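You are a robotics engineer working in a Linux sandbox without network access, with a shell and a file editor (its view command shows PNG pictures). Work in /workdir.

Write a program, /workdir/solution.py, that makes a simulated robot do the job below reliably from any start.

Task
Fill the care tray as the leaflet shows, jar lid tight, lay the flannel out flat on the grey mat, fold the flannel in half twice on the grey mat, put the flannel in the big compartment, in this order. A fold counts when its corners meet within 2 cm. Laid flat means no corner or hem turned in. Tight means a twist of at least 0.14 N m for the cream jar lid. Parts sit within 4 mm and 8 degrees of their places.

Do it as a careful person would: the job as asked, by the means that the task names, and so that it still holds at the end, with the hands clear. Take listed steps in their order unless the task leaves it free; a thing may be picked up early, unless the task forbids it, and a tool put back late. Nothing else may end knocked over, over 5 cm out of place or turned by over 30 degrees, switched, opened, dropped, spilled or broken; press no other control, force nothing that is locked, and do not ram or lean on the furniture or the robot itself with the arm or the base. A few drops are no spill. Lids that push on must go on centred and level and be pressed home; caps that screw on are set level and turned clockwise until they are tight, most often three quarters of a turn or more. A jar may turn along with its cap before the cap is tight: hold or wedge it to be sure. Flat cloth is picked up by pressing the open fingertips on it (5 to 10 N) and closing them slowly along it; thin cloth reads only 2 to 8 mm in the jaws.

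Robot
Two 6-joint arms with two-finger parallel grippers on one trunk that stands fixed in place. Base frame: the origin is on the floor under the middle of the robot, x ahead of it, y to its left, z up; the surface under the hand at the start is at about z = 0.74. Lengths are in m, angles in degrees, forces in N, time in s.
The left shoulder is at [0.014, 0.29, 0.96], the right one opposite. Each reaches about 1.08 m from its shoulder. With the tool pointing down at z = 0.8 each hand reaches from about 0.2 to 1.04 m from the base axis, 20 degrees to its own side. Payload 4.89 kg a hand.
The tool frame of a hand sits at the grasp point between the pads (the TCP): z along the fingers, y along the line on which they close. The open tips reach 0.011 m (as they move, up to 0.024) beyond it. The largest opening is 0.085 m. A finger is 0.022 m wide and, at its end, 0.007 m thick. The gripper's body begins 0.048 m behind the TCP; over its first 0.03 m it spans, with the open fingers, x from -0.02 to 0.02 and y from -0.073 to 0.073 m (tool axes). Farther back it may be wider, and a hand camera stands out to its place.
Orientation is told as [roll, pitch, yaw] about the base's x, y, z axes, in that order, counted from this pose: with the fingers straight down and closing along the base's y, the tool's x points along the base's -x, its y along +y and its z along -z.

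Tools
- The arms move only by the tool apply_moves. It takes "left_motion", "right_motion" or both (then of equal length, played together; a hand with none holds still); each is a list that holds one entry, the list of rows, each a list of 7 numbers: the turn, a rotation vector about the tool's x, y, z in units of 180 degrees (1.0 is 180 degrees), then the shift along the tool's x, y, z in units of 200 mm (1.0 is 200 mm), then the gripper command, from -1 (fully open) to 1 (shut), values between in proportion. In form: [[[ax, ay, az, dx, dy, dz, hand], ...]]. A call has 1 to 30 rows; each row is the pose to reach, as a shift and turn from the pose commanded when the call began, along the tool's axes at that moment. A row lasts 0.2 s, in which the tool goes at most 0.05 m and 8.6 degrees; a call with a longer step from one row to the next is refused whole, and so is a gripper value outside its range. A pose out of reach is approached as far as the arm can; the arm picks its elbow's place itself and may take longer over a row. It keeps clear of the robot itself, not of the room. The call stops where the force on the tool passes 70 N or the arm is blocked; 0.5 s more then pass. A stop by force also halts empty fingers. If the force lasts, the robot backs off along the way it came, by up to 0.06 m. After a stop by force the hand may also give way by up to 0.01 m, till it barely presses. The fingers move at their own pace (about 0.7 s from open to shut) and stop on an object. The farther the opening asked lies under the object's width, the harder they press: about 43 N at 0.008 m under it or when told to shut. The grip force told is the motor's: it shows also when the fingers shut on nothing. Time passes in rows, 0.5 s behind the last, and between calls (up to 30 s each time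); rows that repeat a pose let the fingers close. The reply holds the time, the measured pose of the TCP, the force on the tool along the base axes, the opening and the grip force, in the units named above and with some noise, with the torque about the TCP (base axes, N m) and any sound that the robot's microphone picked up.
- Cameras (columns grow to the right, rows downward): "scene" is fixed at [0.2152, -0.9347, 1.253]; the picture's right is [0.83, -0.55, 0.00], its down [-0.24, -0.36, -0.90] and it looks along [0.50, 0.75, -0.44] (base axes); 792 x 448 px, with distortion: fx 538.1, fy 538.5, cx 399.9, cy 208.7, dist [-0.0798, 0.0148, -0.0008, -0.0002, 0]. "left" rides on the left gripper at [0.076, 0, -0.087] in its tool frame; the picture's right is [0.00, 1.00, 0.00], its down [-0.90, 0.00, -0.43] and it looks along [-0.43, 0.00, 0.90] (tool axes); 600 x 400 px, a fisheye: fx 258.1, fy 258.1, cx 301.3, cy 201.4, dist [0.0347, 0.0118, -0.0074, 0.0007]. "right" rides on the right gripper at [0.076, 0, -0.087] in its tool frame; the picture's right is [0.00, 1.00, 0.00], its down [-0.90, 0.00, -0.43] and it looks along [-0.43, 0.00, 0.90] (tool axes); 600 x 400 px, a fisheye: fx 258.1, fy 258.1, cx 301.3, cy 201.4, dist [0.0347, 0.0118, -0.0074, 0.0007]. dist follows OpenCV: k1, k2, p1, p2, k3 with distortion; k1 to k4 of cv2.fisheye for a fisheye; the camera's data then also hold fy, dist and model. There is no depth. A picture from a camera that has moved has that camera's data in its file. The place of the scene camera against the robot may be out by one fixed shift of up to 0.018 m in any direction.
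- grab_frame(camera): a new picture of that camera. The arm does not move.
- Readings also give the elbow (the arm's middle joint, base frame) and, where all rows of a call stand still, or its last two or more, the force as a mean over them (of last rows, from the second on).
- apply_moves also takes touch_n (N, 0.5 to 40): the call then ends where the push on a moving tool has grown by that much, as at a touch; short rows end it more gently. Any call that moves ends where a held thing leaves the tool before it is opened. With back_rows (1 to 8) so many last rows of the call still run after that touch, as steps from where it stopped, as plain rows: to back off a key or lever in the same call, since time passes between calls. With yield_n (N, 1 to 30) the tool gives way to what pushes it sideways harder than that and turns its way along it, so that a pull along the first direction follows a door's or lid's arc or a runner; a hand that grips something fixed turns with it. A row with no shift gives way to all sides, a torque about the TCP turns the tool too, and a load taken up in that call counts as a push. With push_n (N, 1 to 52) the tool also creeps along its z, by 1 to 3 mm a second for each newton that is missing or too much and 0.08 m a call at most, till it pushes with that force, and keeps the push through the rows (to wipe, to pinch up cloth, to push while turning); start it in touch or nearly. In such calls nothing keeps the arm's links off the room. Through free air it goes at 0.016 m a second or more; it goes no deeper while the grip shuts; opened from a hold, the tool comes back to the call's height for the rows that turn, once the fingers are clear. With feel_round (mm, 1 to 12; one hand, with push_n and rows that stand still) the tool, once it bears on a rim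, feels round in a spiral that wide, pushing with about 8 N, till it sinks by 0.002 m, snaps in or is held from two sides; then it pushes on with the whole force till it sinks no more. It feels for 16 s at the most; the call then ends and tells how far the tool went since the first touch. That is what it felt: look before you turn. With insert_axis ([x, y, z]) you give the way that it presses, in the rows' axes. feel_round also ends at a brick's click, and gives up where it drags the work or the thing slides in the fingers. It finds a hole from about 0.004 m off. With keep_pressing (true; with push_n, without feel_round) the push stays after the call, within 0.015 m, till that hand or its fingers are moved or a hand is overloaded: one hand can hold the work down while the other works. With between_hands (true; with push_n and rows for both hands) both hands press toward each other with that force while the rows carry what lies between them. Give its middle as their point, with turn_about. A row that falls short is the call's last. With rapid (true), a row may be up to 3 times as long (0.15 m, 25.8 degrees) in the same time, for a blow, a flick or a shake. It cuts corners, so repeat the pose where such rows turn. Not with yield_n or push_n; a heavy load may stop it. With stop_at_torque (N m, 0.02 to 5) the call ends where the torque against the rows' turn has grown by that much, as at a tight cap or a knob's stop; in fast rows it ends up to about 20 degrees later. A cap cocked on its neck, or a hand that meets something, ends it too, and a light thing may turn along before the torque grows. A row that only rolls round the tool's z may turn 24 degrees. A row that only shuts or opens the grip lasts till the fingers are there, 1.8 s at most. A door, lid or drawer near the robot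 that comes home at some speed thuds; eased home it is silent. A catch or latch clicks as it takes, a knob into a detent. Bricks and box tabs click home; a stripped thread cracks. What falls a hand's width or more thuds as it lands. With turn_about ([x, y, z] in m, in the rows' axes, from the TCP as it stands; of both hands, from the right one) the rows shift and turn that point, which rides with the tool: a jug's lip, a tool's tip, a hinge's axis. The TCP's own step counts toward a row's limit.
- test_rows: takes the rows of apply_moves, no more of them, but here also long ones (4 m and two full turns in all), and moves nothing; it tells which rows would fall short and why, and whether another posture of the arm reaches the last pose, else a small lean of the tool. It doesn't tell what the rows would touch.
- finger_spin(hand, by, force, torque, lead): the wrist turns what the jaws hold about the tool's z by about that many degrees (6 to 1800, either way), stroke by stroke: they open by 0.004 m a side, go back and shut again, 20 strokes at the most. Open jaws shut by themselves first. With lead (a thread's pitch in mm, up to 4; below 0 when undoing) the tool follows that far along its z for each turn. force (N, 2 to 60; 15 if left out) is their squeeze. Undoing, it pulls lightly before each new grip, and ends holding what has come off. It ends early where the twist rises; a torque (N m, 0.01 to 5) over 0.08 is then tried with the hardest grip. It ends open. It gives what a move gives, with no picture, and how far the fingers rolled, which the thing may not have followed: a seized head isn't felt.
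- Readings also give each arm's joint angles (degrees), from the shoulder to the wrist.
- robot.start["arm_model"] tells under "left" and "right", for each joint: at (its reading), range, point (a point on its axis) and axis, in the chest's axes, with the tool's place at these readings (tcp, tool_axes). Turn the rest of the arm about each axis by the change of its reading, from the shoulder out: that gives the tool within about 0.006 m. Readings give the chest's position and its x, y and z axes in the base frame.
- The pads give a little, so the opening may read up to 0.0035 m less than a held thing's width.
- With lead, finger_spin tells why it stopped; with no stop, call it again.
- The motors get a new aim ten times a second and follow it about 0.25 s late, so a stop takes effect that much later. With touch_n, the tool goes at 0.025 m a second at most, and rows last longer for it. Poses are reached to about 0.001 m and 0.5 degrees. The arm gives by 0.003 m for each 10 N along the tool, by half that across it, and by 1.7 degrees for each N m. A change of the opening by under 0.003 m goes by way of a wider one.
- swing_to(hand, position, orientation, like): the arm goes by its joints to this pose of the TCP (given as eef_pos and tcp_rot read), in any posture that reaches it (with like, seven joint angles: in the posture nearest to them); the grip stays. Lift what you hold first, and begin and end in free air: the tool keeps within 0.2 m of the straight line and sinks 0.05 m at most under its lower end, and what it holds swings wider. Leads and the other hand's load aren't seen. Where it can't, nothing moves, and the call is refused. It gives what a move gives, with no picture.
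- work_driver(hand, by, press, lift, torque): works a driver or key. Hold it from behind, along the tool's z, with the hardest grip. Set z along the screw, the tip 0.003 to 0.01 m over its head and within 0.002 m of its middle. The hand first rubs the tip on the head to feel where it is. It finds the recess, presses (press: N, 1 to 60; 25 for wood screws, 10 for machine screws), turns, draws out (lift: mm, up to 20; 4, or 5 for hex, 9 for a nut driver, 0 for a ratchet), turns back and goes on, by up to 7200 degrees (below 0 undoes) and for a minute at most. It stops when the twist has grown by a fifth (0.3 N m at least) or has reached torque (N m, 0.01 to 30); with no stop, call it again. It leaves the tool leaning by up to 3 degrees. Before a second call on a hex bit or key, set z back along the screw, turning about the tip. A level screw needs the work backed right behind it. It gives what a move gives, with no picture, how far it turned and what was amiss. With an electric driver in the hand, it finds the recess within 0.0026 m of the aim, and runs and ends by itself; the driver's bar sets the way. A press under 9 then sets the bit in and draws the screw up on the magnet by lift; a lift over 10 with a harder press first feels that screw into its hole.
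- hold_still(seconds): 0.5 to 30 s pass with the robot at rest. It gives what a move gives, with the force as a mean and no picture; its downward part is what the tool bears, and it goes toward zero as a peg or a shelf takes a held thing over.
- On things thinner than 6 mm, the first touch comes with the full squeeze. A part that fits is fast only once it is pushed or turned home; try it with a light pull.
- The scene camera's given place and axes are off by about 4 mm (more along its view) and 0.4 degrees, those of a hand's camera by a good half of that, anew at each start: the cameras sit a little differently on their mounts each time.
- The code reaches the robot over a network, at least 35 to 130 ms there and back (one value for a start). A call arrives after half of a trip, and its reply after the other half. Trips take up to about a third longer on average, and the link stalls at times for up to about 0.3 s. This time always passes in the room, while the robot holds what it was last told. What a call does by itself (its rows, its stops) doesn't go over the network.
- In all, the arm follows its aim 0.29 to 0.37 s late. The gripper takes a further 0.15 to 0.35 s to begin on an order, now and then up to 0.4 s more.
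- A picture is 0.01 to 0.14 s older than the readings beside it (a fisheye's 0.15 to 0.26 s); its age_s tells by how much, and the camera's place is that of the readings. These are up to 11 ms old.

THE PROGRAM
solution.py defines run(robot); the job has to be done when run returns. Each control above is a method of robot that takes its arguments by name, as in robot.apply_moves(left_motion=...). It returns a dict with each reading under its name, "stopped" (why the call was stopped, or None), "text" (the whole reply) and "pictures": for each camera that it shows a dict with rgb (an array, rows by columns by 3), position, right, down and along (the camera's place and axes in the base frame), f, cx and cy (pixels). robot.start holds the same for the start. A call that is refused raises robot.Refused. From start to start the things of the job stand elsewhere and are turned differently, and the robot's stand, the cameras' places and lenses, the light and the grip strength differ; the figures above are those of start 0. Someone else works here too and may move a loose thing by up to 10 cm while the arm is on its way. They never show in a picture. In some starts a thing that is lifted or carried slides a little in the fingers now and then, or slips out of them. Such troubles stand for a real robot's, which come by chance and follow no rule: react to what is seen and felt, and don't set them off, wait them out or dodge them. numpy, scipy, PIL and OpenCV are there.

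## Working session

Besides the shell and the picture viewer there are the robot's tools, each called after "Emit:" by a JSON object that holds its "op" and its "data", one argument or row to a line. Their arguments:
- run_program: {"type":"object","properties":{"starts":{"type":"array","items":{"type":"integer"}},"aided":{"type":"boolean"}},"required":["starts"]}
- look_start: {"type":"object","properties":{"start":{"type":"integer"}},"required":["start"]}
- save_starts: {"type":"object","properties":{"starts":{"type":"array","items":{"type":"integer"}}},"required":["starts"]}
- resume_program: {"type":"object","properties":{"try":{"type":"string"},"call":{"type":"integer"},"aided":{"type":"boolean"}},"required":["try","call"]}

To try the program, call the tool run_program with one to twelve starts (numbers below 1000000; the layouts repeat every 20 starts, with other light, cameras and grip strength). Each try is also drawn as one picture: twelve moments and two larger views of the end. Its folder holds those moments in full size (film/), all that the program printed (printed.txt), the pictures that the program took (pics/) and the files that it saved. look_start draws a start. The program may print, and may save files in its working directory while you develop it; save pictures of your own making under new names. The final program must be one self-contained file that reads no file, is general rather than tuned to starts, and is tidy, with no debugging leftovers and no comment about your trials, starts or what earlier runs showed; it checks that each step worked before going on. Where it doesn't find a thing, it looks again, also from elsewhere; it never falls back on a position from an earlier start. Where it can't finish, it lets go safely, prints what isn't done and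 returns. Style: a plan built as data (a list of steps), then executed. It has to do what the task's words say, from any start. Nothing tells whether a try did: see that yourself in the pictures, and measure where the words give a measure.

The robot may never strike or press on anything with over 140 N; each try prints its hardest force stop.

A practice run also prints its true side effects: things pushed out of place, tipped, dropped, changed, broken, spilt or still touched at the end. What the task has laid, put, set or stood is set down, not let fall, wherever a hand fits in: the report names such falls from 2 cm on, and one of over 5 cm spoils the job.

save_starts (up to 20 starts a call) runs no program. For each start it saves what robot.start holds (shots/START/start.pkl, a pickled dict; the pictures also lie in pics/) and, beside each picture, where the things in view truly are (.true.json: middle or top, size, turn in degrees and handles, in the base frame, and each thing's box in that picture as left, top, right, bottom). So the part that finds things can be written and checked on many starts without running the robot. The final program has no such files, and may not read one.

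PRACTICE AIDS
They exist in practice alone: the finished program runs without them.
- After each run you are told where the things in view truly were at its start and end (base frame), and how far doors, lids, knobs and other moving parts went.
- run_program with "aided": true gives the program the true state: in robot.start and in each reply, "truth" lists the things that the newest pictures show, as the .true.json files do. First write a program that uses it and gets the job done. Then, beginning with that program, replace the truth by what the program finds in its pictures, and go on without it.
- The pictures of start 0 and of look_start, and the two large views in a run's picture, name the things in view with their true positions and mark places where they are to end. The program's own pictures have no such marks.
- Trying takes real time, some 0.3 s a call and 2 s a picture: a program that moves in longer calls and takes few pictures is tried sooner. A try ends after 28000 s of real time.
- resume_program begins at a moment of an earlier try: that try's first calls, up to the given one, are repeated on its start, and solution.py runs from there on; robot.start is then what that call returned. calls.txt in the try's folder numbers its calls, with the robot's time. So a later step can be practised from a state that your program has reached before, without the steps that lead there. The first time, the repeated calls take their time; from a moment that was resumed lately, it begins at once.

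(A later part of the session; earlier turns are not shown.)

Emit:
{"op": "run_program", "data": {
  "starts": [1000,1002,1003,1005,1008,1009,1012,1014,1016,1019],
  "aided": false
}}

```text
start 1000: the program ran to its end; ended at 663 s after 272 calls; force stops 0; side effects: none; picture: runs/060_start1000/film.png
truly, at the start (base frame, m): care tray middle [0.859, -0.38, 0.756], turned -175.0 degrees; black polish tin middle [0.532, -0.501, 0.751], turned 137.0 degrees; brown polish tin middle [0.39, -0.377, 0.751], turned -32.0 degrees; suede block middle [0.604, -0.298, 0.753], turned -93.0 degrees; horsehair brush middle [0.677, -0.524, 0.756], turned -179.0 degrees; shoe cream jar middle [0.682, -0.408, 0.762], turned 66.0 degrees; cream jar lid middle [0.658, -0.208, 0.747], turned -106.0 degrees; flannel middle [0.67, 0.299, 0.759], its own corners [[0.57, 0.282, 0.743], [0.67, 0.267, 0.741], [0.777, 0.274, 0.741], [0.64, 0.371, 0.741]], 24% lying open; grey mat top [0.628, 0.045, 0.742], turned -90.0 degrees; big compartment top [0.852, -0.308, 0.746], turned -175.0 degrees; heel trim middle [0.601, -0.653, 0.756], turned -90.0 degrees; heel lift middle [0.685, -0.653, 0.752], turned -90.0 degrees; heel block middle [0.517, -0.653, 0.754], turned -90.0 degrees; leaflet middle [0.892, 0.071, 0.873], turned -89.0 degrees; heel tip middle [0.769, -0.653, 0.758], turned -90.0 degrees
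truly, at the end (base frame, m): care tray middle [0.882, -0.391, 0.756], turned 175.0 degrees; black polish tin middle [0.932, -0.454, 0.771], turned 133.0 degrees; brown polish tin middle [0.82, -0.446, 0.771], turned -37.0 degrees; suede block middle [0.877, -0.45, 0.773], turned 175.0 degrees; horsehair brush middle [0.9, -0.523, 0.776], turned 175.0 degrees; shoe cream jar middle [0.812, -0.514, 0.782], turned 84.0 degrees; cream jar lid middle [0.812, -0.514, 0.801], turned 99.0 degrees; flannel middle [0.899, -0.331, 0.751], its own corners [[0.841, -0.265, 0.747], [0.852, -0.267, 0.754], [0.845, -0.259, 0.759], [0.847, -0.261, 0.762]], 26% lying open; grey mat top [0.628, 0.045, 0.742], turned -90.0 degrees; big compartment top [0.888, -0.32, 0.746], turned 175.0 degrees; right blue pump middle [0.579, 0.586, 0.781], turned 180.0 degrees; left blue pump middle [0.668, 0.586, 0.781], turned 180.0 degrees; heel block middle [0.517, -0.653, 0.754], turned -90.0 degrees; heel trim middle [0.601, -0.653, 0.756], turned -90.0 degrees; pulp toe form middle [0.756, 0.566, 0.755], turned -180.0 degrees; drying sachet middle [0.756, 0.475, 0.748], turned -90.0 degrees
The tray is filled and the folded flannel lies in the big compartment.

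start 1002: the program ran to its end; ended at 1026 s after 498 calls; force stops 0; side effects: none; picture: runs/060_start1002/film.png
truly, at the start (base frame, m): care tray middle [0.617, -0.1, 0.758], turned 161.0 degrees; black polish tin middle [0.573, -0.376, 0.751], turned 146.0 degrees; brown polish tin middle [0.845, -0.252, 0.751], turned 104.0 degrees; suede block middle [0.763, -0.36, 0.753], turned 151.0 degrees; horsehair brush middle [0.439, -0.371, 0.756], turned 132.0 degrees; shoe cream jar middle [0.775, -0.455, 0.762], turned -128.0 degrees; cream jar lid middle [0.693, -0.52, 0.747], turned 81.0 degrees; flannel middle [0.685, 0.362, 0.759], its own corners [[0.592, 0.398, 0.741], [0.68, 0.335, 0.741], [0.771, 0.292, 0.741], [0.693, 0.435, 0.741]], 23% lying open; grey mat top [0.678, 0.095, 0.742], turned -90.0 degrees; big compartment top [0.64, -0.032, 0.748], turned 161.0 degrees; heel trim middle [0.651, -0.603, 0.756], turned -90.0 degrees; heel lift middle [0.735, -0.603, 0.752], turned -90.0 degrees; heel block middle [0.567, -0.603, 0.754], turned -90.0 degrees; heel tip middle [0.819, -0.603, 0.758], turned -90.0 degrees; steel shank middle [0.618, -0.681, 0.772], turned -90.0 degrees; cork filler middle [0.743, -0.681, 0.755], turned -90.0 degrees
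truly, at the end (base frame, m): care tray middle [0.617, -0.1, 0.758], turned 161.0 degrees; black polish tin middle [0.65, -0.177, 0.773], turned 140.0 degrees; brown polish tin middle [0.544, -0.137, 0.773], turned 99.0 degrees; suede block middle [0.597, -0.157, 0.774], turned 160.0 degrees; horsehair brush middle [0.601, -0.233, 0.777], turned 160.0 degrees; shoe cream jar middle [0.459, 0.094, 0.771], turned -37.0 degrees; cream jar lid middle [0.459, 0.094, 0.747], turned 29.0 degrees; flannel middle [0.685, 0.362, 0.759], its own corners [[0.592, 0.398, 0.741], [0.68, 0.335, 0.741], [0.771, 0.292, 0.741], [0.693, 0.435, 0.741]], 23% lying open; grey mat top [0.678, 0.095, 0.742], turned -90.0 degrees; big compartment top [0.64, -0.032, 0.748], turned 161.0 degrees; right blue pump middle [0.629, 0.637, 0.781], turned -180.0 degrees; heel block middle [0.567, -0.603, 0.754], turned -90.0 degrees; left blue pump middle [0.718, 0.637, 0.781], turned -180.0 degrees; heel trim middle [0.651, -0.603, 0.756], turned -90.0 degrees; steel shank middle [0.618, -0.681, 0.772], turned -90.0 degrees; pulp toe form middle [0.806, 0.616, 0.755], turned -180.0 degrees
Setback at 'put the shoe cream jar in its pocket': stopped in row 10 (right hand): the held thing left the tool; the commanded pose is now the measured one
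Setback at 'screw the jar's lid tight': the lid did not meet the jar
Setback at 'screw the jar's lid tight': the cream jar lid does not show clearly
Setback at 'screw the jar's lid tight': the cream jar lid does not show clearly
Setback at 'screw the jar's lid tight': the cream jar lid does not show clearly
Setback at 'screw the jar's lid tight': the cream jar lid does not show clearly
Setback at 'screw the jar's lid tight': the cream jar lid does not show clearly
Setback at 'screw the jar's lid tight': the cream jar lid does not show clearly
Setback at 'screw the jar's lid tight': the cream jar lid does not show clearly
Not done: screw the jar's lid tight
Not done: slide the care tray off the grey mat
Not done: lay the flannel out flat on the grey mat
Not done: fold the flannel in half
Not done: fold the flannel in half again
Not done: put the flannel in the big compartment

start 1003: the program ran to its end; ended at 1662 s after 664 calls; force stops 0; side effects: none; picture: runs/060_start1003/film.png
truly, at the start (base frame, m): care tray middle [0.682, -0.304, 0.756], turned -89.0 degrees; black polish tin middle [0.433, -0.412, 0.751], turned 48.0 degrees; brown polish tin middle [0.594, -0.578, 0.751], turned -95.0 degrees; suede block middle [0.701, -0.591, 0.753], turned 53.0 degrees; horsehair brush middle [0.735, -0.507, 0.756], turned -15.0 degrees; shoe cream jar middle [0.985, -0.354, 0.762], turned 102.0 degrees; cream jar lid middle [0.845, -0.573, 0.747], turned -156.0 degrees; flannel middle [0.737, 0.224, 0.757], its own corners [[0.638, 0.228, 0.744], [0.723, 0.189, 0.741], [0.832, 0.16, 0.743], [0.72, 0.274, 0.741]], 25% lying open; grey mat top [0.728, -0.005, 0.742], turned -90.0 degrees; big compartment top [0.61, -0.305, 0.746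], turned -89.0 degrees; heel block middle [0.617, -0.703, 0.754], turned -90.0 degrees; drying sachet middle [0.856, 0.425, 0.748], turned -90.0 degrees; heel trim middle [0.701, -0.703, 0.756], turned -90.0 degrees; leaflet middle [0.992, 0.0, 0.873], turned -92.0 degrees
truly, at the end (base frame, m): care tray middle [0.687, -0.293, 0.756], turned -94.0 degrees; black polish tin middle [0.749, -0.242, 0.771], turned 45.0 degrees; brown polish tin middle [0.743, -0.354, 0.771], turned -98.0 degrees; suede block middle [0.748, -0.298, 0.773], turned 86.0 degrees; horsehair brush middle [0.82, -0.272, 0.776], turned -93.0 degrees; shoe cream jar middle [0.811, -0.362, 0.782], turned 175.0 degrees; cream jar lid middle [0.811, -0.362, 0.801], turned 19.0 degrees; flannel middle [0.698, -0.016, 0.749], its own corners [[0.743, 0.065, 0.752], [0.738, 0.063, 0.744], [0.721, 0.062, 0.744], [0.73, 0.061, 0.752]], 25% lying open; grey mat top [0.728, -0.005, 0.742], turned -90.0 degrees; big compartment top [0.615, -0.288, 0.746], turned -94.0 degrees; right blue pump middle [0.679, 0.537, 0.781], turned -180.0 degrees; heel block middle [0.617, -0.703, 0.754], turned -90.0 degrees; left blue pump middle [0.768, 0.537, 0.781], turned -180.0 degrees; heel trim middle [0.701, -0.703, 0.756], turned -90.0 degrees; steel shank middle [0.668, -0.781, 0.772], turned -90.0 degrees
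Setback at 'put the flannel in the big compartment': the layers of the folded flannel were not all caught
Setback at 'put the flannel in the big compartment': the layers of the folded flannel were not all caught
Not done: put the flannel in the big compartment

start 1005: the program ran to its end; ended at 1617 s after 643 calls; force stops 0; side effects: none; picture: runs/060_start1005/film.png
truly, at the start (base frame, m): care tray middle [0.674, -0.254, 0.756], turned -99.0 degrees; black polish tin middle [0.961, -0.513, 0.751], turned -45.0 degrees; brown polish tin middle [0.74, -0.529, 0.751], turned -77.0 degrees; suede block middle [0.894, -0.427, 0.753], turned -27.0 degrees; horsehair brush middle [0.758, -0.426, 0.756], turned -171.0 degrees; shoe cream jar middle [0.956, -0.366, 0.762], turned -9.0 degrees; cream jar lid middle [0.631, -0.463, 0.747], turned -158.0 degrees; flannel middle [0.797, 0.316, 0.754], its own corners [[0.697, 0.268, 0.741], [0.805, 0.264, 0.741], [0.912, 0.301, 0.741], [0.788, 0.404, 0.743]], 33% lying open; grey mat top [0.778, 0.045, 0.742], turned -90.0 degrees; big compartment top [0.603, -0.242, 0.746], turned -99.0 degrees; heel block middle [0.667, -0.653, 0.754], turned -90.0 degrees; heel trim middle [0.751, -0.653, 0.756], turned -90.0 degrees; steel shank middle [0.717, -0.731, 0.772], turned -90.0 degrees; heel lift middle [0.835, -0.653, 0.752], turned -90.0 degrees; parts board middle [0.793, -0.735, 0.765], turned -90.0 degrees; heel tip middle [0.919, -0.653, 0.758], turned -90.0 degrees
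truly, at the end (base frame, m): care tray middle [0.677, -0.274, 0.756], turned -102.0 degrees; black polish tin middle [0.748, -0.232, 0.771], turned -41.0 degrees; brown polish tin middle [0.725, -0.341, 0.771], turned -73.0 degrees; suede block middle [0.736, -0.286, 0.773], turned -102.0 degrees; horsehair brush middle [0.81, -0.273, 0.776], turned -102.0 degrees; shoe cream jar middle [0.79, -0.357, 0.782], turned -13.0 degrees; cream jar lid middle [0.79, -0.357, 0.801], turned 10.0 degrees; flannel middle [0.612, -0.269, 0.751], its own corners [[0.57, -0.186, 0.754], [0.57, -0.198, 0.755], [0.555, -0.199, 0.75], [0.566, -0.19, 0.753]], 27% lying open; grey mat top [0.778, 0.045, 0.742], turned -90.0 degrees; big compartment top [0.607, -0.259, 0.746], turned -102.0 degrees; right blue pump middle [0.729, 0.586, 0.781], turned 180.0 degrees; heel block middle [0.667, -0.653, 0.754], turned -90.0 degrees; left blue pump middle [0.818, 0.586, 0.781], turned 180.0 degrees; heel trim middle [0.751, -0.653, 0.756], turned -90.0 degrees
Setback at 'put the flannel in the big compartment': the corners of the second fold may not meet
Setback at 'put the flannel in the big compartment': the corners of the second fold may not meet
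Not done neatly: put the flannel in the big compartment (the corners of the second fold may not meet)

start 1008: the program ran to its end; ended at 1842 s after 700 calls; force stops 0; side effects: none; picture: runs/060_start1008/film.png
truly, at the start (base frame, m): care tray middle [0.648, -0.155, 0.756], turned -90.0 degrees; black polish tin middle [0.351, -0.261, 0.751], turned 175.0 degrees; brown polish tin middle [0.476, -0.451, 0.751], turned 13.0 degrees; suede block middle [0.907, -0.282, 0.753], turned -49.0 degrees; horsehair brush middle [0.481, -0.357, 0.756], turned -178.0 degrees; shoe cream jar middle [0.652, -0.329, 0.762], turned 5.0 degrees; cream jar lid middle [0.625, -0.42, 0.747], turned 41.0 degrees; flannel middle [0.603, 0.386, 0.759], its own corners [[0.502, 0.413, 0.741], [0.597, 0.354, 0.741], [0.683, 0.308, 0.743], [0.634, 0.463, 0.741]], 26% lying open; grey mat top [0.628, 0.145, 0.742], turned -90.0 degrees; big compartment top [0.576, -0.155, 0.746], turned -90.0 degrees; heel trim middle [0.601, -0.553, 0.756], turned -90.0 degrees; leaflet middle [0.897, 0.17, 0.873], turned -90.0 degrees; heel block middle [0.517, -0.553, 0.754], turned -90.0 degrees; heel lift middle [0.685, -0.553, 0.752], turned -90.0 degrees; heel tip middle [0.769, -0.553, 0.758], turned -90.0 degrees
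truly, at the end (base frame, m): care tray middle [0.651, -0.154, 0.756], turned -91.0 degrees; black polish tin middle [0.714, -0.099, 0.771], turned 174.0 degrees; brown polish tin middle [0.709, -0.21, 0.771], turned 12.0 degrees; suede block middle [0.712, -0.155, 0.773], turned -92.0 degrees; horsehair brush middle [0.781, -0.128, 0.776], turned 89.0 degrees; shoe cream jar middle [0.778, -0.215, 0.782], turned -1.0 degrees; cream jar lid middle [0.778, -0.215, 0.801], turned -152.0 degrees; flannel middle [0.656, 0.19, 0.746], its own corners [[0.721, 0.069, 0.745], [0.732, 0.29, 0.746], [0.528, 0.321, 0.743], [0.542, 0.054, 0.743]], 79% lying open; grey mat top [0.628, 0.145, 0.742], turned -90.0 degrees; big compartment top [0.579, -0.153, 0.746], turned -91.0 degrees; right blue pump middle [0.579, 0.686, 0.781], turned 180.0 degrees; left blue pump middle [0.668, 0.686, 0.781], turned 180.0 degrees; heel block middle [0.517, -0.553, 0.754], turned -90.0 degrees; heel trim middle [0.601, -0.553, 0.756], turned -90.0 degrees; pulp toe form middle [0.756, 0.666, 0.755], turned -180.0 degrees; drying sachet middle [0.756, 0.575, 0.748], turned -90.0 degrees
Setback at 'lay the flannel out flat on the grey mat': the flannel does not lie flat
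Setback at 'lay the flannel out flat on the grey mat': the flannel does not lie flat
Not done: lay the flannel out flat on the grey mat
Not done: fold the flannel in half
Not done: fold the flannel in half again
Not done: put the flannel in the big compartment

start 1009: the program ran to its end; ended at 1890 s after 731 calls; force stops 0; side effects: none; picture: runs/060_start1009/film.png
truly, at the start (base frame, m): care tray middle [0.584, -0.174, 0.757], turned -104.0 degrees; black polish tin middle [0.58, -0.403, 0.751], turned 137.0 degrees; brown polish tin middle [0.717, -0.366, 0.751], turned -75.0 degrees; suede block middle [0.424, -0.372, 0.753], turned 164.0 degrees; horsehair brush middle [0.817, -0.432, 0.756], turned 7.0 degrees; shoe cream jar middle [0.947, -0.258, 0.762], turned -117.0 degrees; cream jar lid middle [0.683, -0.502, 0.747], turned 138.0 degrees; flannel middle [0.68, 0.371, 0.757], its own corners [[0.573, 0.399, 0.741], [0.665, 0.345, 0.741], [0.775, 0.317, 0.741], [0.681, 0.458, 0.742]], 26% lying open; grey mat top [0.678, 0.095, 0.742], turned -90.0 degrees; big compartment top [0.514, -0.157, 0.747], turned -104.0 degrees; heel trim middle [0.651, -0.603, 0.756], turned -90.0 degrees; heel lift middle [0.735, -0.603, 0.752], turned -90.0 degrees; heel block middle [0.567, -0.603, 0.754], turned -90.0 degrees; heel tip middle [0.819, -0.603, 0.758], turned -90.0 degrees; steel shank middle [0.617, -0.681, 0.772], turned -90.0 degrees; cork filler middle [0.743, -0.681, 0.755], turned -90.0 degrees
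truly, at the end (base frame, m): care tray middle [0.584, -0.231, 0.756], turned -105.0 degrees; black polish tin middle [0.657, -0.192, 0.771], turned 137.0 degrees; brown polish tin middle [0.627, -0.3, 0.771], turned -75.0 degrees; suede block middle [0.642, -0.245, 0.773], turned 75.0 degrees; horsehair brush middle [0.717, -0.234, 0.776], turned 75.0 degrees; shoe cream jar middle [0.694, -0.32, 0.782], turned -105.0 degrees; cream jar lid middle [0.694, -0.32, 0.801], turned -55.0 degrees; flannel middle [0.67, 0.089, 0.749], its own corners [[0.737, 0.191, 0.743], [0.74, 0.181, 0.758], [0.546, 0.119, 0.748], [0.56, 0.125, 0.744]], 40% lying open; grey mat top [0.678, 0.095, 0.742], turned -90.0 degrees; big compartment top [0.514, -0.212, 0.746], turned -105.0 degrees; right blue pump middle [0.629, 0.636, 0.781], turned 180.0 degrees; heel block middle [0.567, -0.603, 0.754], turned -90.0 degrees; left blue pump middle [0.718, 0.636, 0.781], turned 180.0 degrees; heel trim middle [0.651, -0.603, 0.756], turned -90.0 degrees; steel shank middle [0.617, -0.681, 0.772], turned -90.0 degrees; pulp toe form middle [0.806, 0.616, 0.755], turned -180.0 degrees
Setback at 'put the flannel in the big compartment': the corners of the second fold may not meet
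Setback at 'fold the flannel in half again': the two layers were not caught alike
Not done: fold the flannel in half again
Not done: put the flannel in the big compartment

start 1012: the program ran to its end; ended at 1815 s after 873 calls; force stops 0; side effects: none; picture: runs/060_start1012/film.png
truly, at the start (base frame, m): care tray middle [0.798, -0.205, 0.756], turned -90.0 degrees; black polish tin middle [0.767, -0.367, 0.751], turned 158.0 degrees; brown polish tin middle [0.521, -0.3, 0.751], turned 127.0 degrees; suede block middle [0.988, -0.432, 0.753], turned 141.0 degrees; horsehair brush middle [0.594, -0.516, 0.756], turned -163.0 degrees; shoe cream jar middle [0.878, -0.42, 0.762], turned -119.0 degrees; cream jar lid middle [0.93, -0.504, 0.747], turned -144.0 degrees; flannel middle [0.772, 0.358, 0.758], its own corners [[0.678, 0.367, 0.741], [0.777, 0.324, 0.741], [0.867, 0.305, 0.741], [0.765, 0.423, 0.742]], 26% lying open; grey mat top [0.778, 0.095, 0.742], turned -90.0 degrees; big compartment top [0.726, -0.205, 0.746], turned -90.0 degrees; heel block middle [0.667, -0.603, 0.754], turned -90.0 degrees; heel trim middle [0.751, -0.603, 0.756], turned -90.0 degrees; heel lift middle [0.835, -0.603, 0.752], turned -90.0 degrees; steel shank middle [0.717, -0.681, 0.772], turned -90.0 degrees; heel tip middle [0.919, -0.603, 0.758], turned -90.0 degrees
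truly, at the end (base frame, m): care tray middle [0.806, -0.192, 0.756], turned -96.0 degrees; black polish tin middle [0.871, -0.142, 0.771], turned 153.0 degrees; brown polish tin middle [0.862, -0.256, 0.771], turned 122.0 degrees; suede block middle [0.865, -0.198, 0.773], turned 84.0 degrees; horsehair brush middle [0.938, -0.175, 0.776], turned -95.0 degrees; shoe cream jar middle [0.928, -0.263, 0.782], turned -97.0 degrees; cream jar lid middle [0.928, -0.263, 0.801], turned 29.0 degrees; flannel middle [0.83, 0.01, 0.757], its own corners [[0.704, 0.029, 0.743], [0.79, -0.006, 0.749], [0.864, 0.05, 0.748], [0.809, -0.004, 0.744]], 20% lying open; grey mat top [0.778, 0.095, 0.742], turned -90.0 degrees; big compartment top [0.734, -0.185, 0.746], turned -96.0 degrees; right blue pump middle [0.729, 0.636, 0.781], turned 180.0 degrees; heel block middle [0.667, -0.603, 0.754], turned -90.0 degrees; left blue pump middle [0.818, 0.636, 0.781], turned 180.0 degrees; heel trim middle [0.751, -0.603, 0.756], turned -90.0 degrees
Setback at 'lay the flannel out flat on the grey mat': the flannel does not lie flat
Setback at 'lay the flannel out flat on the grey mat': the flannel does not lie flat
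Not done: lay the flannel out flat on the grey mat
Not done: fold the flannel in half
Not done: fold the flannel in half again
Not done: put the flannel in the big compartment

start 1014: the program ran to its end; ended at 1262 s after 508 calls; force stops 0; side effects: none; picture: runs/060_start1014/film.png
truly, at the start (base frame, m): care tray middle [0.73, -0.163, 0.756], turned -90.0 degrees; black polish tin middle [0.513, -0.265, 0.751], turned -98.0 degrees; brown polish tin middle [0.512, -0.367, 0.751], turned -177.0 degrees; suede block middle [0.683, -0.38, 0.753], turned 38.0 degrees; horsehair brush middle [0.782, -0.412, 0.756], turned 45.0 degrees; shoe cream jar middle [0.606, -0.4, 0.762], turned 75.0 degrees; cream jar lid middle [0.875, -0.317, 0.747], turned -125.0 degrees; flannel middle [0.715, 0.414, 0.756], its own corners [[0.634, 0.448, 0.749], [0.708, 0.386, 0.741], [0.797, 0.343, 0.741], [0.729, 0.5, 0.741]], 24% lying open; grey mat top [0.728, 0.145, 0.742], turned -90.0 degrees; big compartment top [0.658, -0.163, 0.746], turned -90.0 degrees
truly, at the end (base frame, m): care tray middle [0.736, -0.151, 0.756], turned -95.0 degrees; black polish tin middle [0.8, -0.1, 0.771], turned -103.0 degrees; brown polish tin middle [0.789, -0.211, 0.771], turned 177.0 degrees; suede block middle [0.795, -0.155, 0.773], turned 84.0 degrees; horsehair brush middle [0.868, -0.133, 0.776], turned 84.0 degrees; shoe cream jar middle [0.858, -0.221, 0.782], turned 85.0 degrees; cream jar lid middle [0.858, -0.221, 0.801], turned 50.0 degrees; flannel middle [0.665, -0.148, 0.751], its own corners [[0.6, -0.09, 0.754], [0.609, -0.081, 0.747], [0.605, -0.077, 0.75], [0.613, -0.076, 0.751]], 26% lying open; grey mat top [0.728, 0.145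, 0.742], turned -90.0 degrees; big compartment top [0.664, -0.144, 0.746], turned -95.0 degrees; right blue pump middle [0.679, 0.686, 0.781], turned 180.0 degrees; heel block middle [0.617, -0.553, 0.754], turned -90.0 degrees; left blue pump middle [0.768, 0.686, 0.781], turned 180.0 degrees; heel trim middle [0.701, -0.553, 0.756], turned -90.0 degrees; steel shank middle [0.667, -0.631, 0.772], turned -90.0 degrees
The tray is filled and the folded flannel lies in the big compartment.

start 1016: the program ran to its end; ended at 940 s after 374 calls; force stops 0; side effects: none; picture: runs/060_start1016/film.png
truly, at the start (base frame, m): care tray middle [0.764, -0.135, 0.756], turned 84.0 degrees; black polish tin middle [0.336, -0.198, 0.751], turned -124.0 degrees; brown polish tin middle [0.438, -0.337, 0.751], turned -111.0 degrees; suede block middle [0.744, -0.427, 0.753], turned 89.0 degrees; horsehair brush middle [0.548, -0.401, 0.756], turned -162.0 degrees; shoe cream jar middle [0.789, -0.296, 0.762], turned -113.0 degrees; cream jar lid middle [0.695, -0.333, 0.747], turned -158.0 degrees; flannel middle [0.585, 0.48, 0.758], its own corners [[0.491, 0.512, 0.742], [0.573, 0.441, 0.741], [0.653, 0.404, 0.744], [0.627, 0.55, 0.741]], 26% lying open; grey mat top [0.628, 0.195, 0.742], turned -90.0 degrees; big compartment top [0.836, -0.142, 0.746], turned 84.0 degrees; leaflet middle [0.897, 0.221, 0.873], turned -91.0 degrees
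truly, at the end (base frame, m): care tray middle [0.745, -0.158, 0.756], turned 71.0 degrees; black polish tin middle [0.669, -0.191, 0.771], turned -143.0 degrees; brown polish tin middle [0.705, -0.085, 0.771], turned -130.0 degrees; suede block middle [0.687, -0.138, 0.773], turned 71.0 degrees; horsehair brush middle [0.612, -0.143, 0.776], turned -109.0 degrees; shoe cream jar middle [0.643, -0.061, 0.782], turned -108.0 degrees; cream jar lid middle [0.643, -0.061, 0.801], turned 50.0 degrees; flannel middle [0.81, -0.185, 0.751], its own corners [[0.771, -0.101, 0.752], [0.769, -0.107, 0.747], [0.77, -0.112, 0.758], [0.778, -0.101, 0.755]], 26% lying open; grey mat top [0.628, 0.195, 0.742], turned -90.0 degrees; big compartment top [0.813, -0.181, 0.746], turned 71.0 degrees; right blue pump middle [0.579, 0.736, 0.781], turned 180.0 degrees; left blue pump middle [0.668, 0.736, 0.781], turned 180.0 degrees; heel block middle [0.517, -0.503, 0.754], turned -90.0 degrees; heel trim middle [0.601, -0.503, 0.756], turned -90.0 degrees; pulp toe form middle [0.756, 0.716, 0.755], turned -180.0 degrees; drying sachet middle [0.756, 0.625, 0.748], turned -90.0 degrees
Setback at 'screw the jar's lid tight': the cream jar lid is not in the fingers
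Setback at 'put the flannel in the big compartment': the corners of the second fold may not meet
The tray is filled and the folded flannel lies in the big compartment.

start 1019: the program ran to its end; ended at 1075 s after 426 calls; force stops 0; side effects: none; picture: runs/060_start1019/film.png
truly, at the start (base frame, m): care tray middle [0.648, -0.22, 0.756], turned -84.0 degrees; black polish tin middle [0.695, -0.469, 0.751], turned -169.0 degrees; brown polish tin middle [0.42, -0.46, 0.751], turned -69.0 degrees; suede block middle [0.526, -0.427, 0.753], turned 24.0 degrees; horsehair brush middle [0.658, -0.374, 0.756], turned -9.0 degrees; shoe cream jar middle [0.979, -0.404, 0.762], turned 26.0 degrees; cream jar lid middle [0.909, -0.298, 0.747], turned 6.0 degrees; flannel middle [0.725, 0.369, 0.761], its own corners [[0.63, 0.385, 0.742], [0.717, 0.334, 0.741], [0.833, 0.336, 0.741], [0.717, 0.443, 0.741]], 24% lying open; grey mat top [0.678, 0.095, 0.742], turned -90.0 degrees; big compartment top [0.576, -0.227, 0.746], turned -84.0 degrees; heel block middle [0.567, -0.603, 0.754], turned -90.0 degrees; steel shank middle [0.617, -0.681, 0.772], turned -90.0 degrees; leaflet middle [0.947, 0.12, 0.873], turned -90.0 degrees; heel trim middle [0.651, -0.603, 0.756], turned -90.0 degrees; drying sachet middle [0.806, 0.525, 0.748], turned -90.0 degrees
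truly, at the end (base frame, m): care tray middle [0.657, -0.199, 0.756], turned -94.0 degrees; black polish tin middle [0.722, -0.145, 0.771], turned -171.0 degrees; brown polish tin middle [0.713, -0.258, 0.771], turned -74.0 degrees; suede block middle [0.717, -0.203, 0.773], turned 86.0 degrees; horsehair brush middle [0.791, -0.176, 0.776], turned -94.0 degrees; shoe cream jar middle [0.781, -0.265, 0.782], turned -2.0 degrees; cream jar lid middle [0.781, -0.265, 0.801], turned 168.0 degrees; flannel middle [0.595, -0.199, 0.751], its own corners [[0.528, -0.14, 0.747], [0.532, -0.14, 0.757], [0.533, -0.133, 0.756], [0.532, -0.136, 0.754]], 25% lying open; grey mat top [0.678, 0.095, 0.742], turned -90.0 degrees; big compartment top [0.585, -0.194, 0.746], turned -94.0 degrees; right blue pump middle [0.629, 0.636, 0.781], turned 180.0 degrees; heel block middle [0.567, -0.603, 0.754], turned -90.0 degrees; left blue pump middle [0.718, 0.636, 0.781], turned 180.0 degrees; heel trim middle [0.651, -0.603, 0.756], turned -90.0 degrees; steel shank middle [0.617, -0.681, 0.772], turned -90.0 degrees; pulp toe form middle [0.806, 0.616, 0.755], turned -180.0 degrees
The tray is filled and the folded flannel lies in the big compartment.
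```

```bash
cd /workdir; cmp solution.py /tmp/solution_final_run.py && echo same; python3 - <<'E'
import numpy as np, itertools
C={1000:[[0.841,-0.265,0.747],[0.852,-0.267,0.754],[0.845,-0.259,0.759],[0.847,-0.261,0.762]],
1003:[[0.743,0.065,0.752],[0.738,0.063,0.744],[0.721,0.062,0.744],[0.73,0.061,0.752]],
1005:[[0.57,-0.186,0.754],[0.57,-0.198,0.755],[0.555,-0.199,0.75],[0.566,-0.19,0.753]],
1014:[[0.6,-0.09,0.754],[0.609,-0.081,0.747],[0.605,-0.077,0.75],[0.613,-0.076,0.751]],
1016:[[0.771,-0.101,0.752],[0.769,-0.107,0.747],[0.77,-0.112,0.758],[0.778,-0.101,0.755]],
1019:[[0.528,-0.14,0.747],[0.532,-0.14,0.757],[0.533,-0.133,0.756],[0.532,-0.136,0.754]]}
for k,c in C.items():
    c=np.array(c); print(k,[round(1000*max(np.linalg.norm((a-b)[:n]) for a,b in itertools.combinations(c,2)),1) for n in (3,2)])
T={1000:([.882,-.391,175],[[.932,-.454],[.82,-.446],[.877,-.45],[.9,-.523],[.812,-.514]]),
1005:([.677,-.274,-102],[[.748,-.232],[.725,-.341],[.736,-.286],[.81,-.273],[.79,-.357]]),
1014:([.736,-.151,-95],[[.8,-.1],[.789,-.211],[.795,-.155],[.868,-.133],[.858,-.221]]),
1016:([.745,-.158,71],[[.669,-.191],[.705,-.085],[.687,-.138],[.612,-.143],[.643,-.061]]),
1019:([.657,-.199,-94],[[.722,-.145],[.713,-.258],[.717,-.203],[.791,-.176],[.781,-.265]])}
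for k,(t,p) in T.items():
    a=np.radians(t[2]); R=np.array([[np.cos(a),-np.sin(a)],[np.sin(a),np.cos(a)]])
    print(k,np.round(1000*(np.array(p)-t[:2])@R).tolist())
E
sed -n '/^PARTS/,+12p;/^TIN\|^BRUSH\|^JAR\|^LID/p' src/d_tray.py | head -30; sed -n '/^def screw_lid/,/^def [a-z_]*(/p;/^def stand_up/,$p' src/d_tray.py src/d_tray_fallen.py | head -130
```

```text
same
1000 [np.float64(16.6), np.float64(11.2)]
1003 [np.float64(23.6), np.float64(22.2)]
1005 [np.float64(20.2), np.float64(19.8)]
1014 [np.float64(19.3), np.float64(19.1)]
1016 [np.float64(13.9), np.float64(13.6)]
1019 [np.float64(12.4), np.float64(8.6)]
1000 [[-55.0, 58.0], [57.0, 60.0], [-0.0, 59.0], [-29.0, 130.0], [59.0, 129.0]]
1005 [[-56.0, 61.0], [56.0, 61.0], [-1.0, 60.0], [-29.0, 130.0], [58.0, 128.0]]
1014 [[-56.0, 59.0], [55.0, 58.0], [-1.0, 59.0], [-29.0, 130.0], [59.0, 128.0]]
1016 [[-56.0, 61.0], [56.0, 62.0], [0.0, 61.0], [-29.0, 131.0], [59.0, 128.0]]
1019 [[-58.0, 61.0], [55.0, 60.0], [-0.0, 60.0], [-32.0, 132.0], [57.0, 128.0]]
BRUSH = Part("horsehair brush", (0.1, 0.034), (0.018, 0.03), 0.032, 180, beech, (-0.0299, 0.1298), 0.014)
JAR = Part("shoe cream jar", (0.044, 0.044), (0.006, 0.034), 0.044, 90, white, (0.0591, 0.1282), 0.015)
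LID = Part("cream jar lid", (0.041, 0.041), (0.0, 0.0135), 0.014, 0, azure, JAR.pocket, 0.003, 0.0045)
PARTS = (BLACK_TIN, BROWN_TIN, SUEDE, BRUSH, JAR, LID)
LID_BITE = 0.010            # so far the tight lid reaches down over the neck
LID_BITE = 0.010            # so far the tight lid reaches down over the neck


def pockets(parts):
    return joined(*(part.outline(INSERT_TOP, PLAY, part.pocket) for part in parts))


def tray_edges(job):
    """The edges of the tray that are darker on their inner side, or would be if it were inside out."""
    border = rectangle(INSERT[:2], INSERT_SIZE, INSERT_TOP + 0.001, 0.008)
    empty = [part for part in PARTS if part is not LID and part not in job.seated]
    return joined(Outline(border.points, -border.normals), *([pockets(empty)] if empty else []))
def screw_lid(job, lid):
    """Screws the lid tight, and feels that it is down; one that stopped short of that is undone again."""
    arms = job.arms
    stopped = put_on_lid(job)
    grip = arms.pose("right")
    job.places[lid] = seat_of(job, lid)
    release(job)
    find_tray_again(job)
    excess = feel_top(job, lid, JAR.height + lid.height - LID_BITE)
    if stopped and abs(excess) <= 0.0025:
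        job.seated.append(lid)
        return
    if excess > -0.004:
        grip = Pose(at(seat_of(job, lid).xy, grip.p[2]), grip.R)
        travel(job, grip.shifted(0.03 * UP), 0, lid.size[0] + SPARE, grip, step=0.01)
        spin_lid(job, -720)
        close_on(job, lid, lid.size[0])
        arms.go("right", arms.pose("right").shifted(0.02 * UP), step=0.005)
    raise Trouble("the lid did not go on")


# ---------------------------------------------------------------- sliding the tray

def slide_tray(job, goal):
def stand_up(job, part):
    """Finds the part again, however it lies, and sees that it stands upright on the bench or sits in its pocket."""
    find_tray_again(job)
    if part not in job.looks or job.places[part] is None:
        return
    for _ in range(5):
        pose, views = lying(job, part)
        job.places[part] = Pose(at(pose.xy, ground(job, pose.xy)), yawed(lie(part, pose)))
        on_bench = job.room_beside_tray(pose.xy) > 0 and pose.carry(part.solid)[:, 2].min() < MAT_TOP + 0.003
        at_pocket = part is not LID and np.linalg.norm(pose.xy - seat_of(job, part).xy) < 0.004
        turns = quarter_turns(job, part, pose, views) if on_bench or at_pocket else 0
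        level = abs(pose.R[2, 0]) < 0.2 if part is BRUSH else pose.R[2, 2] > 0.94
        if not turns and on_bench and level:
            return
        if not turns and at_pocket and sits(job, part):
            job.seated.append(part)
            return
        if turns and part is BRUSH:
            right_brush(job, pose, back_of_brush(pose, views))
        else:
            fetch(job, part, pose, turns * on_bench)
    raise Trouble(f"the {part.name} does not stand upright")
```

View /workdir/runs/060_start1002/film.png

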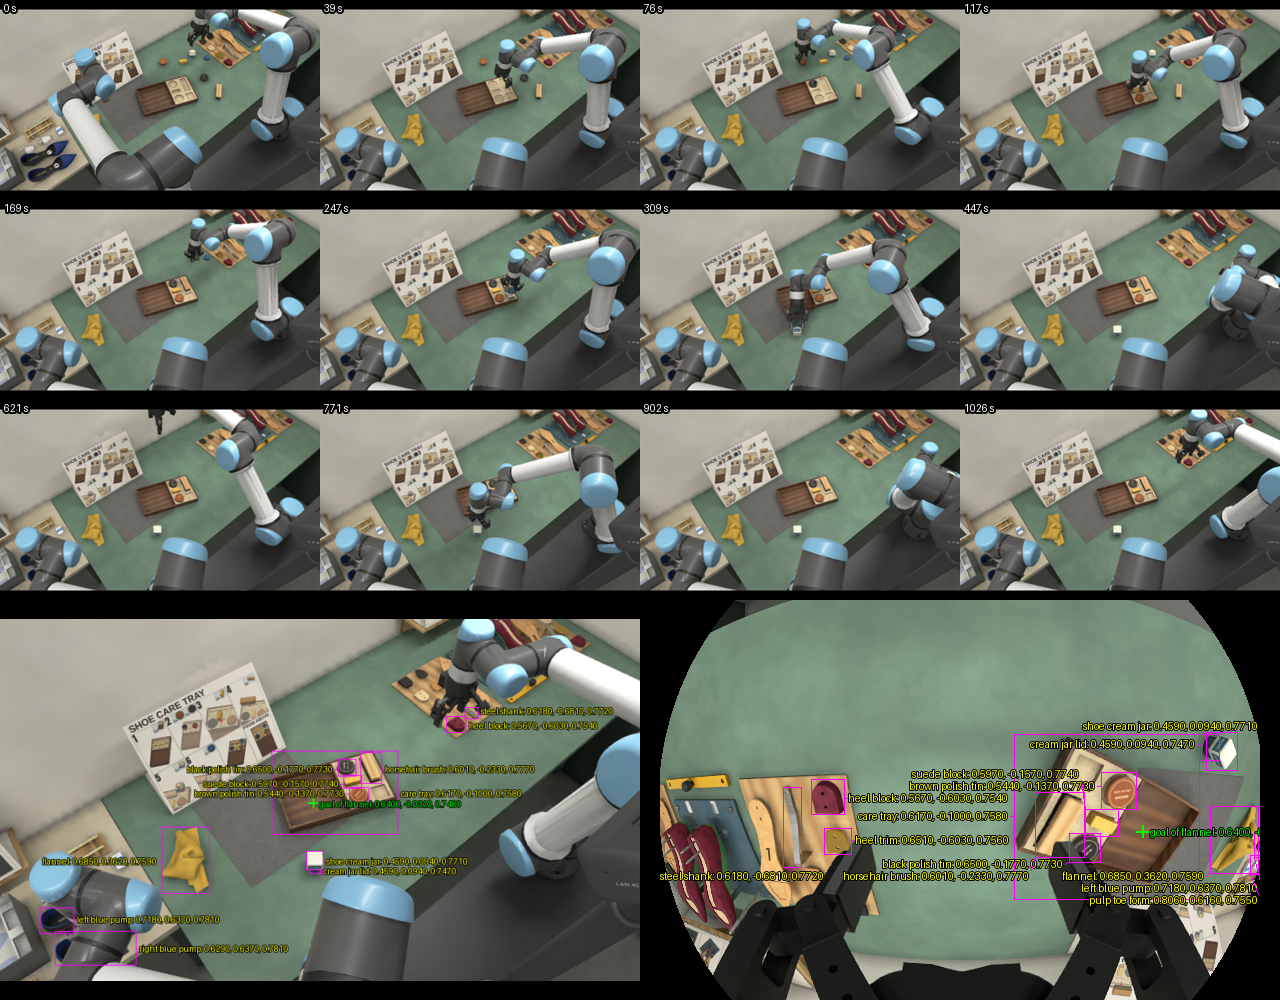

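```bash
cd /workdir; sed -n '/^def put_on_lid/,/^def screw_lid/p;/^def seat_part/,/^def [b-z_]*(job, [a-z]*):$/p;/^def feel_top/,+22p;/^def sits/,+22p' src/d_tray.py | head -120; sed -n '/^def free_fingers/,+22p' src/*.py; awk '$2>165 && $2<275' runs/060_start1002/calls.txt | tr '\n' ';' | cut -c1-2200
```

```text
def feel_top(job, part, height):
    """By how much whatever is in the part's pocket stands higher than that."""
    seat, yaw = seat_of(job, part), job.arms.pose("right").yaw
    yaw += wrap(seat.yaw - yaw, 90) * bool(part.symmetry)
    return feel_height(job, seat.shifted(height * UP), yaw, jaw_width(part, seat, upright(seat.xy, 0, yaw)) - 0.014)


def sits(job, part):
def sits(job, part):
    """Feels whether the part has gone down to the floor of its pocket."""
    """Feels whether the part has gone down to the floor of its pocket."""
    return -0.004 < feel_top(job, part, part.height) <= 0.0025
    return -0.004 < feel_top(job, part, part.height) <= 0.0025




def seat_part(job, part):
def seat_part(job, part):
def seat_part(job, part):
    """Puts a part in its pocket, unless it has come to rest there already."""
    """Puts a part in its pocket, unless it has come to rest there already."""
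    """Puts a part in its pocket, unless it has come to rest there already."""
    if part not in job.seated:
    if part not in job.seated:
    if part not in job.seated:
        put_in(job, part, take(job, part, *sight(job, part)))
        put_in(job, part, take(job, part, *sight(job, part)))
        put_in(job, part, take(job, part, *sight(job, part)))
        job.places[part] = seat_of(job, part)
        job.places[part] = seat_of(job, part)
        job.places[part] = seat_of(job, part)
        if not sits(job, part):
        if not sits(job, part):
        if not sits(job, part):
            raise Trouble(f"the {part.name} does not sit in its pocket")
            raise Trouble(f"the {part.name} does not sit in its pocket")
            raise Trouble(f"the {part.name} does not sit in its pocket")
        job.seated.append(part)
        job.seated.append(part)
        job.seated.append(part)






def spin_lid(job, degrees, **options):
def spin_lid(job, degrees, **options):
def spin_lid(job, degrees, **options):
    reply = job.arms.call("finger_spin", hand="right", by=degrees, force=20, lead=2.5 if degrees > 0 else -2.5, **options)
    reply = job.arms.call("finger_spin", hand="right", by=degrees, force=20, lead=2.5 if degrees > 0 else -2.5, **options)
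    job.arms.opening["right"] = min(job.arms.width("right"), OPEN)
    job.arms.opening["right"] = min(job.arms.width("right"), OPEN)
    return reply["stopped"]
    return reply["stopped"]




def put_on_lid(job):
def put_on_lid(job):
def put_on_lid(job):
    """Sets the lid on the neck and screws it on; tells whether it came to a stop."""
    """Sets the lid on the neck and screws it on; tells whether it came to a stop."""
    """Sets the lid on the neck and screws it on; tells whether it came to a stop."""
    arms = job.arms
    arms = job.arms
    held = take(job, LID, *sight(job, LID))
    held = take(job, LID, *sight(job, LID))
    on_neck = carry_over(job, LID, held, JAR.height - 0.004)
    on_neck = carry_over(job, LID, held, JAR.height - 0.004)
    arms.settle("right", on_neck.shifted(0.009 * UP))
    arms.settle("right", on_neck.shifted(0.009 * UP))
    check_hold(job, LID, held)
    check_hold(job, LID, held)
    if not arms.feel("right", on_neck.shifted(-0.008 * UP), step=0.0015, touch_n=3):
    if not arms.feel("right", on_neck.shifted(-0.008 * UP), step=0.0015, touch_n=3):
        raise Trouble("the lid did not meet the jar")
        raise Trouble("the lid did not meet the jar")
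    check_hold(job, LID, held)
    check_hold(job, LID, held)
    tips = (on_neck @ held).p[2] + LID.grip_height
    tips = (on_neck @ held).p[2] + LID.grip_height
    level = upright(seat_of(job, LID).xy, tips + tip_length(LID.size[0]), on_neck.yaw)
    level = upright(seat_of(job, LID).xy, tips + tip_length(LID.size[0]), on_neck.yaw)
    arms.go("right", LID.size[0] + 0.01, arms.leaning("right", level), step=0.005)
    arms.go("right", LID.size[0] + 0.01, arms.leaning("right", level), step=0.005)
    for _ in range(3):
    for _ in range(3):
        stop = spin_lid(job, 720, torque=0.22)
        stop = spin_lid(job, 720, torque=0.22)
        if stop:
        if stop:
            return "torque" in stop
            return "torque" in stop
    return False
    return False




def screw_lid(job, lid):
def screw_lid(job, lid):
def free_fingers(job, part):
    """After a mishap: sets the part down if it is still held, and lifts the hand."""
    if holding_part(job):
        set_down(job)
    if job.gripping:
        xy = job.arms.pose("right").xy
        job.places[part] = Pose(at(xy, ground(job, xy)), np.eye(3))
    release(job)


def stand_up(job, part):
    """Finds the part again, however it lies, and sees that it stands upright on the bench or sits in its pocket."""
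    find_tray_again(job)
    if part not in job.looks or job.places[part] is None:
        return
    for _ in range(5):
        pose, views = lying(job, part)
        job.places[part] = Pose(at(pose.xy, ground(job, pose.xy)), yawed(lie(part, pose)))
        on_bench = job.room_beside_tray(pose.xy) > 0 and pose.carry(part.solid)[:, 2].min() < MAT_TOP + 0.003
        at_pocket = part is not LID and np.linalg.norm(pose.xy - seat_of(job, part).xy) < 0.004
        turns = quarter_turns(job, part, pose, views) if on_bench or at_pocket else 0
        level = abs(pose.R[2, 0]) < 0.2 if part is BRUSH else pose.R[2, 2] > 0.94
        if not turns and on_bench and level:
92 166.1 s apply_moves;93 168.6 s apply_moves;94 170.2 s apply_moves;95 171.6 s apply_moves;96 174.9 s apply_moves;97 175.0 s grab_frame;98 179.3 s apply_moves;99 179.4 s grab_frame;100 183.2 s apply_moves;101 183.3 s grab_frame;102 187.1 s apply_moves;103 187.2 s grab_frame;104 196.0 s apply_moves;105 196.1 s grab_frame;106 199.9 s apply_moves;107 200.0 s grab_frame;108 203.8 s apply_moves;109 203.9 s grab_frame;110 208.4 s apply_moves;111 208.5 s grab_frame;112 210.7 s apply_moves;113 213.6 s apply_moves;114 215.6 s apply_moves;115 219.6 s apply_moves;116 219.7 s grab_frame;117 220.8 s apply_moves;118 223.1 s apply_moves;119 224.5 s apply_moves;120 225.8 s apply_moves;121 228.3 s apply_moves;122 231.7 s apply_moves;123 233.1 s apply_moves;124 237.0 s apply_moves;125 237.1 s grab_frame;126 239.5 s apply_moves;127 241.4 s apply_moves;128 242.8 s apply_moves;129 247.0 s apply_moves;130 247.1 s grab_frame;131 248.1 s apply_moves;132 249.1 s apply_moves;133 250.0 s apply_moves;134 253.2 s apply_moves;135 257.0 s apply_moves;136 259.4 s apply_moves;137 260.8 s apply_moves;138 262.2 s apply_moves;139 265.4 s apply_moves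;140 265.5 s grab_frame;141 269.8 s apply_moves;142 269.9 s grab_frame;143 273.7 s apply_moves;144 273.8 s grab_frame;
```

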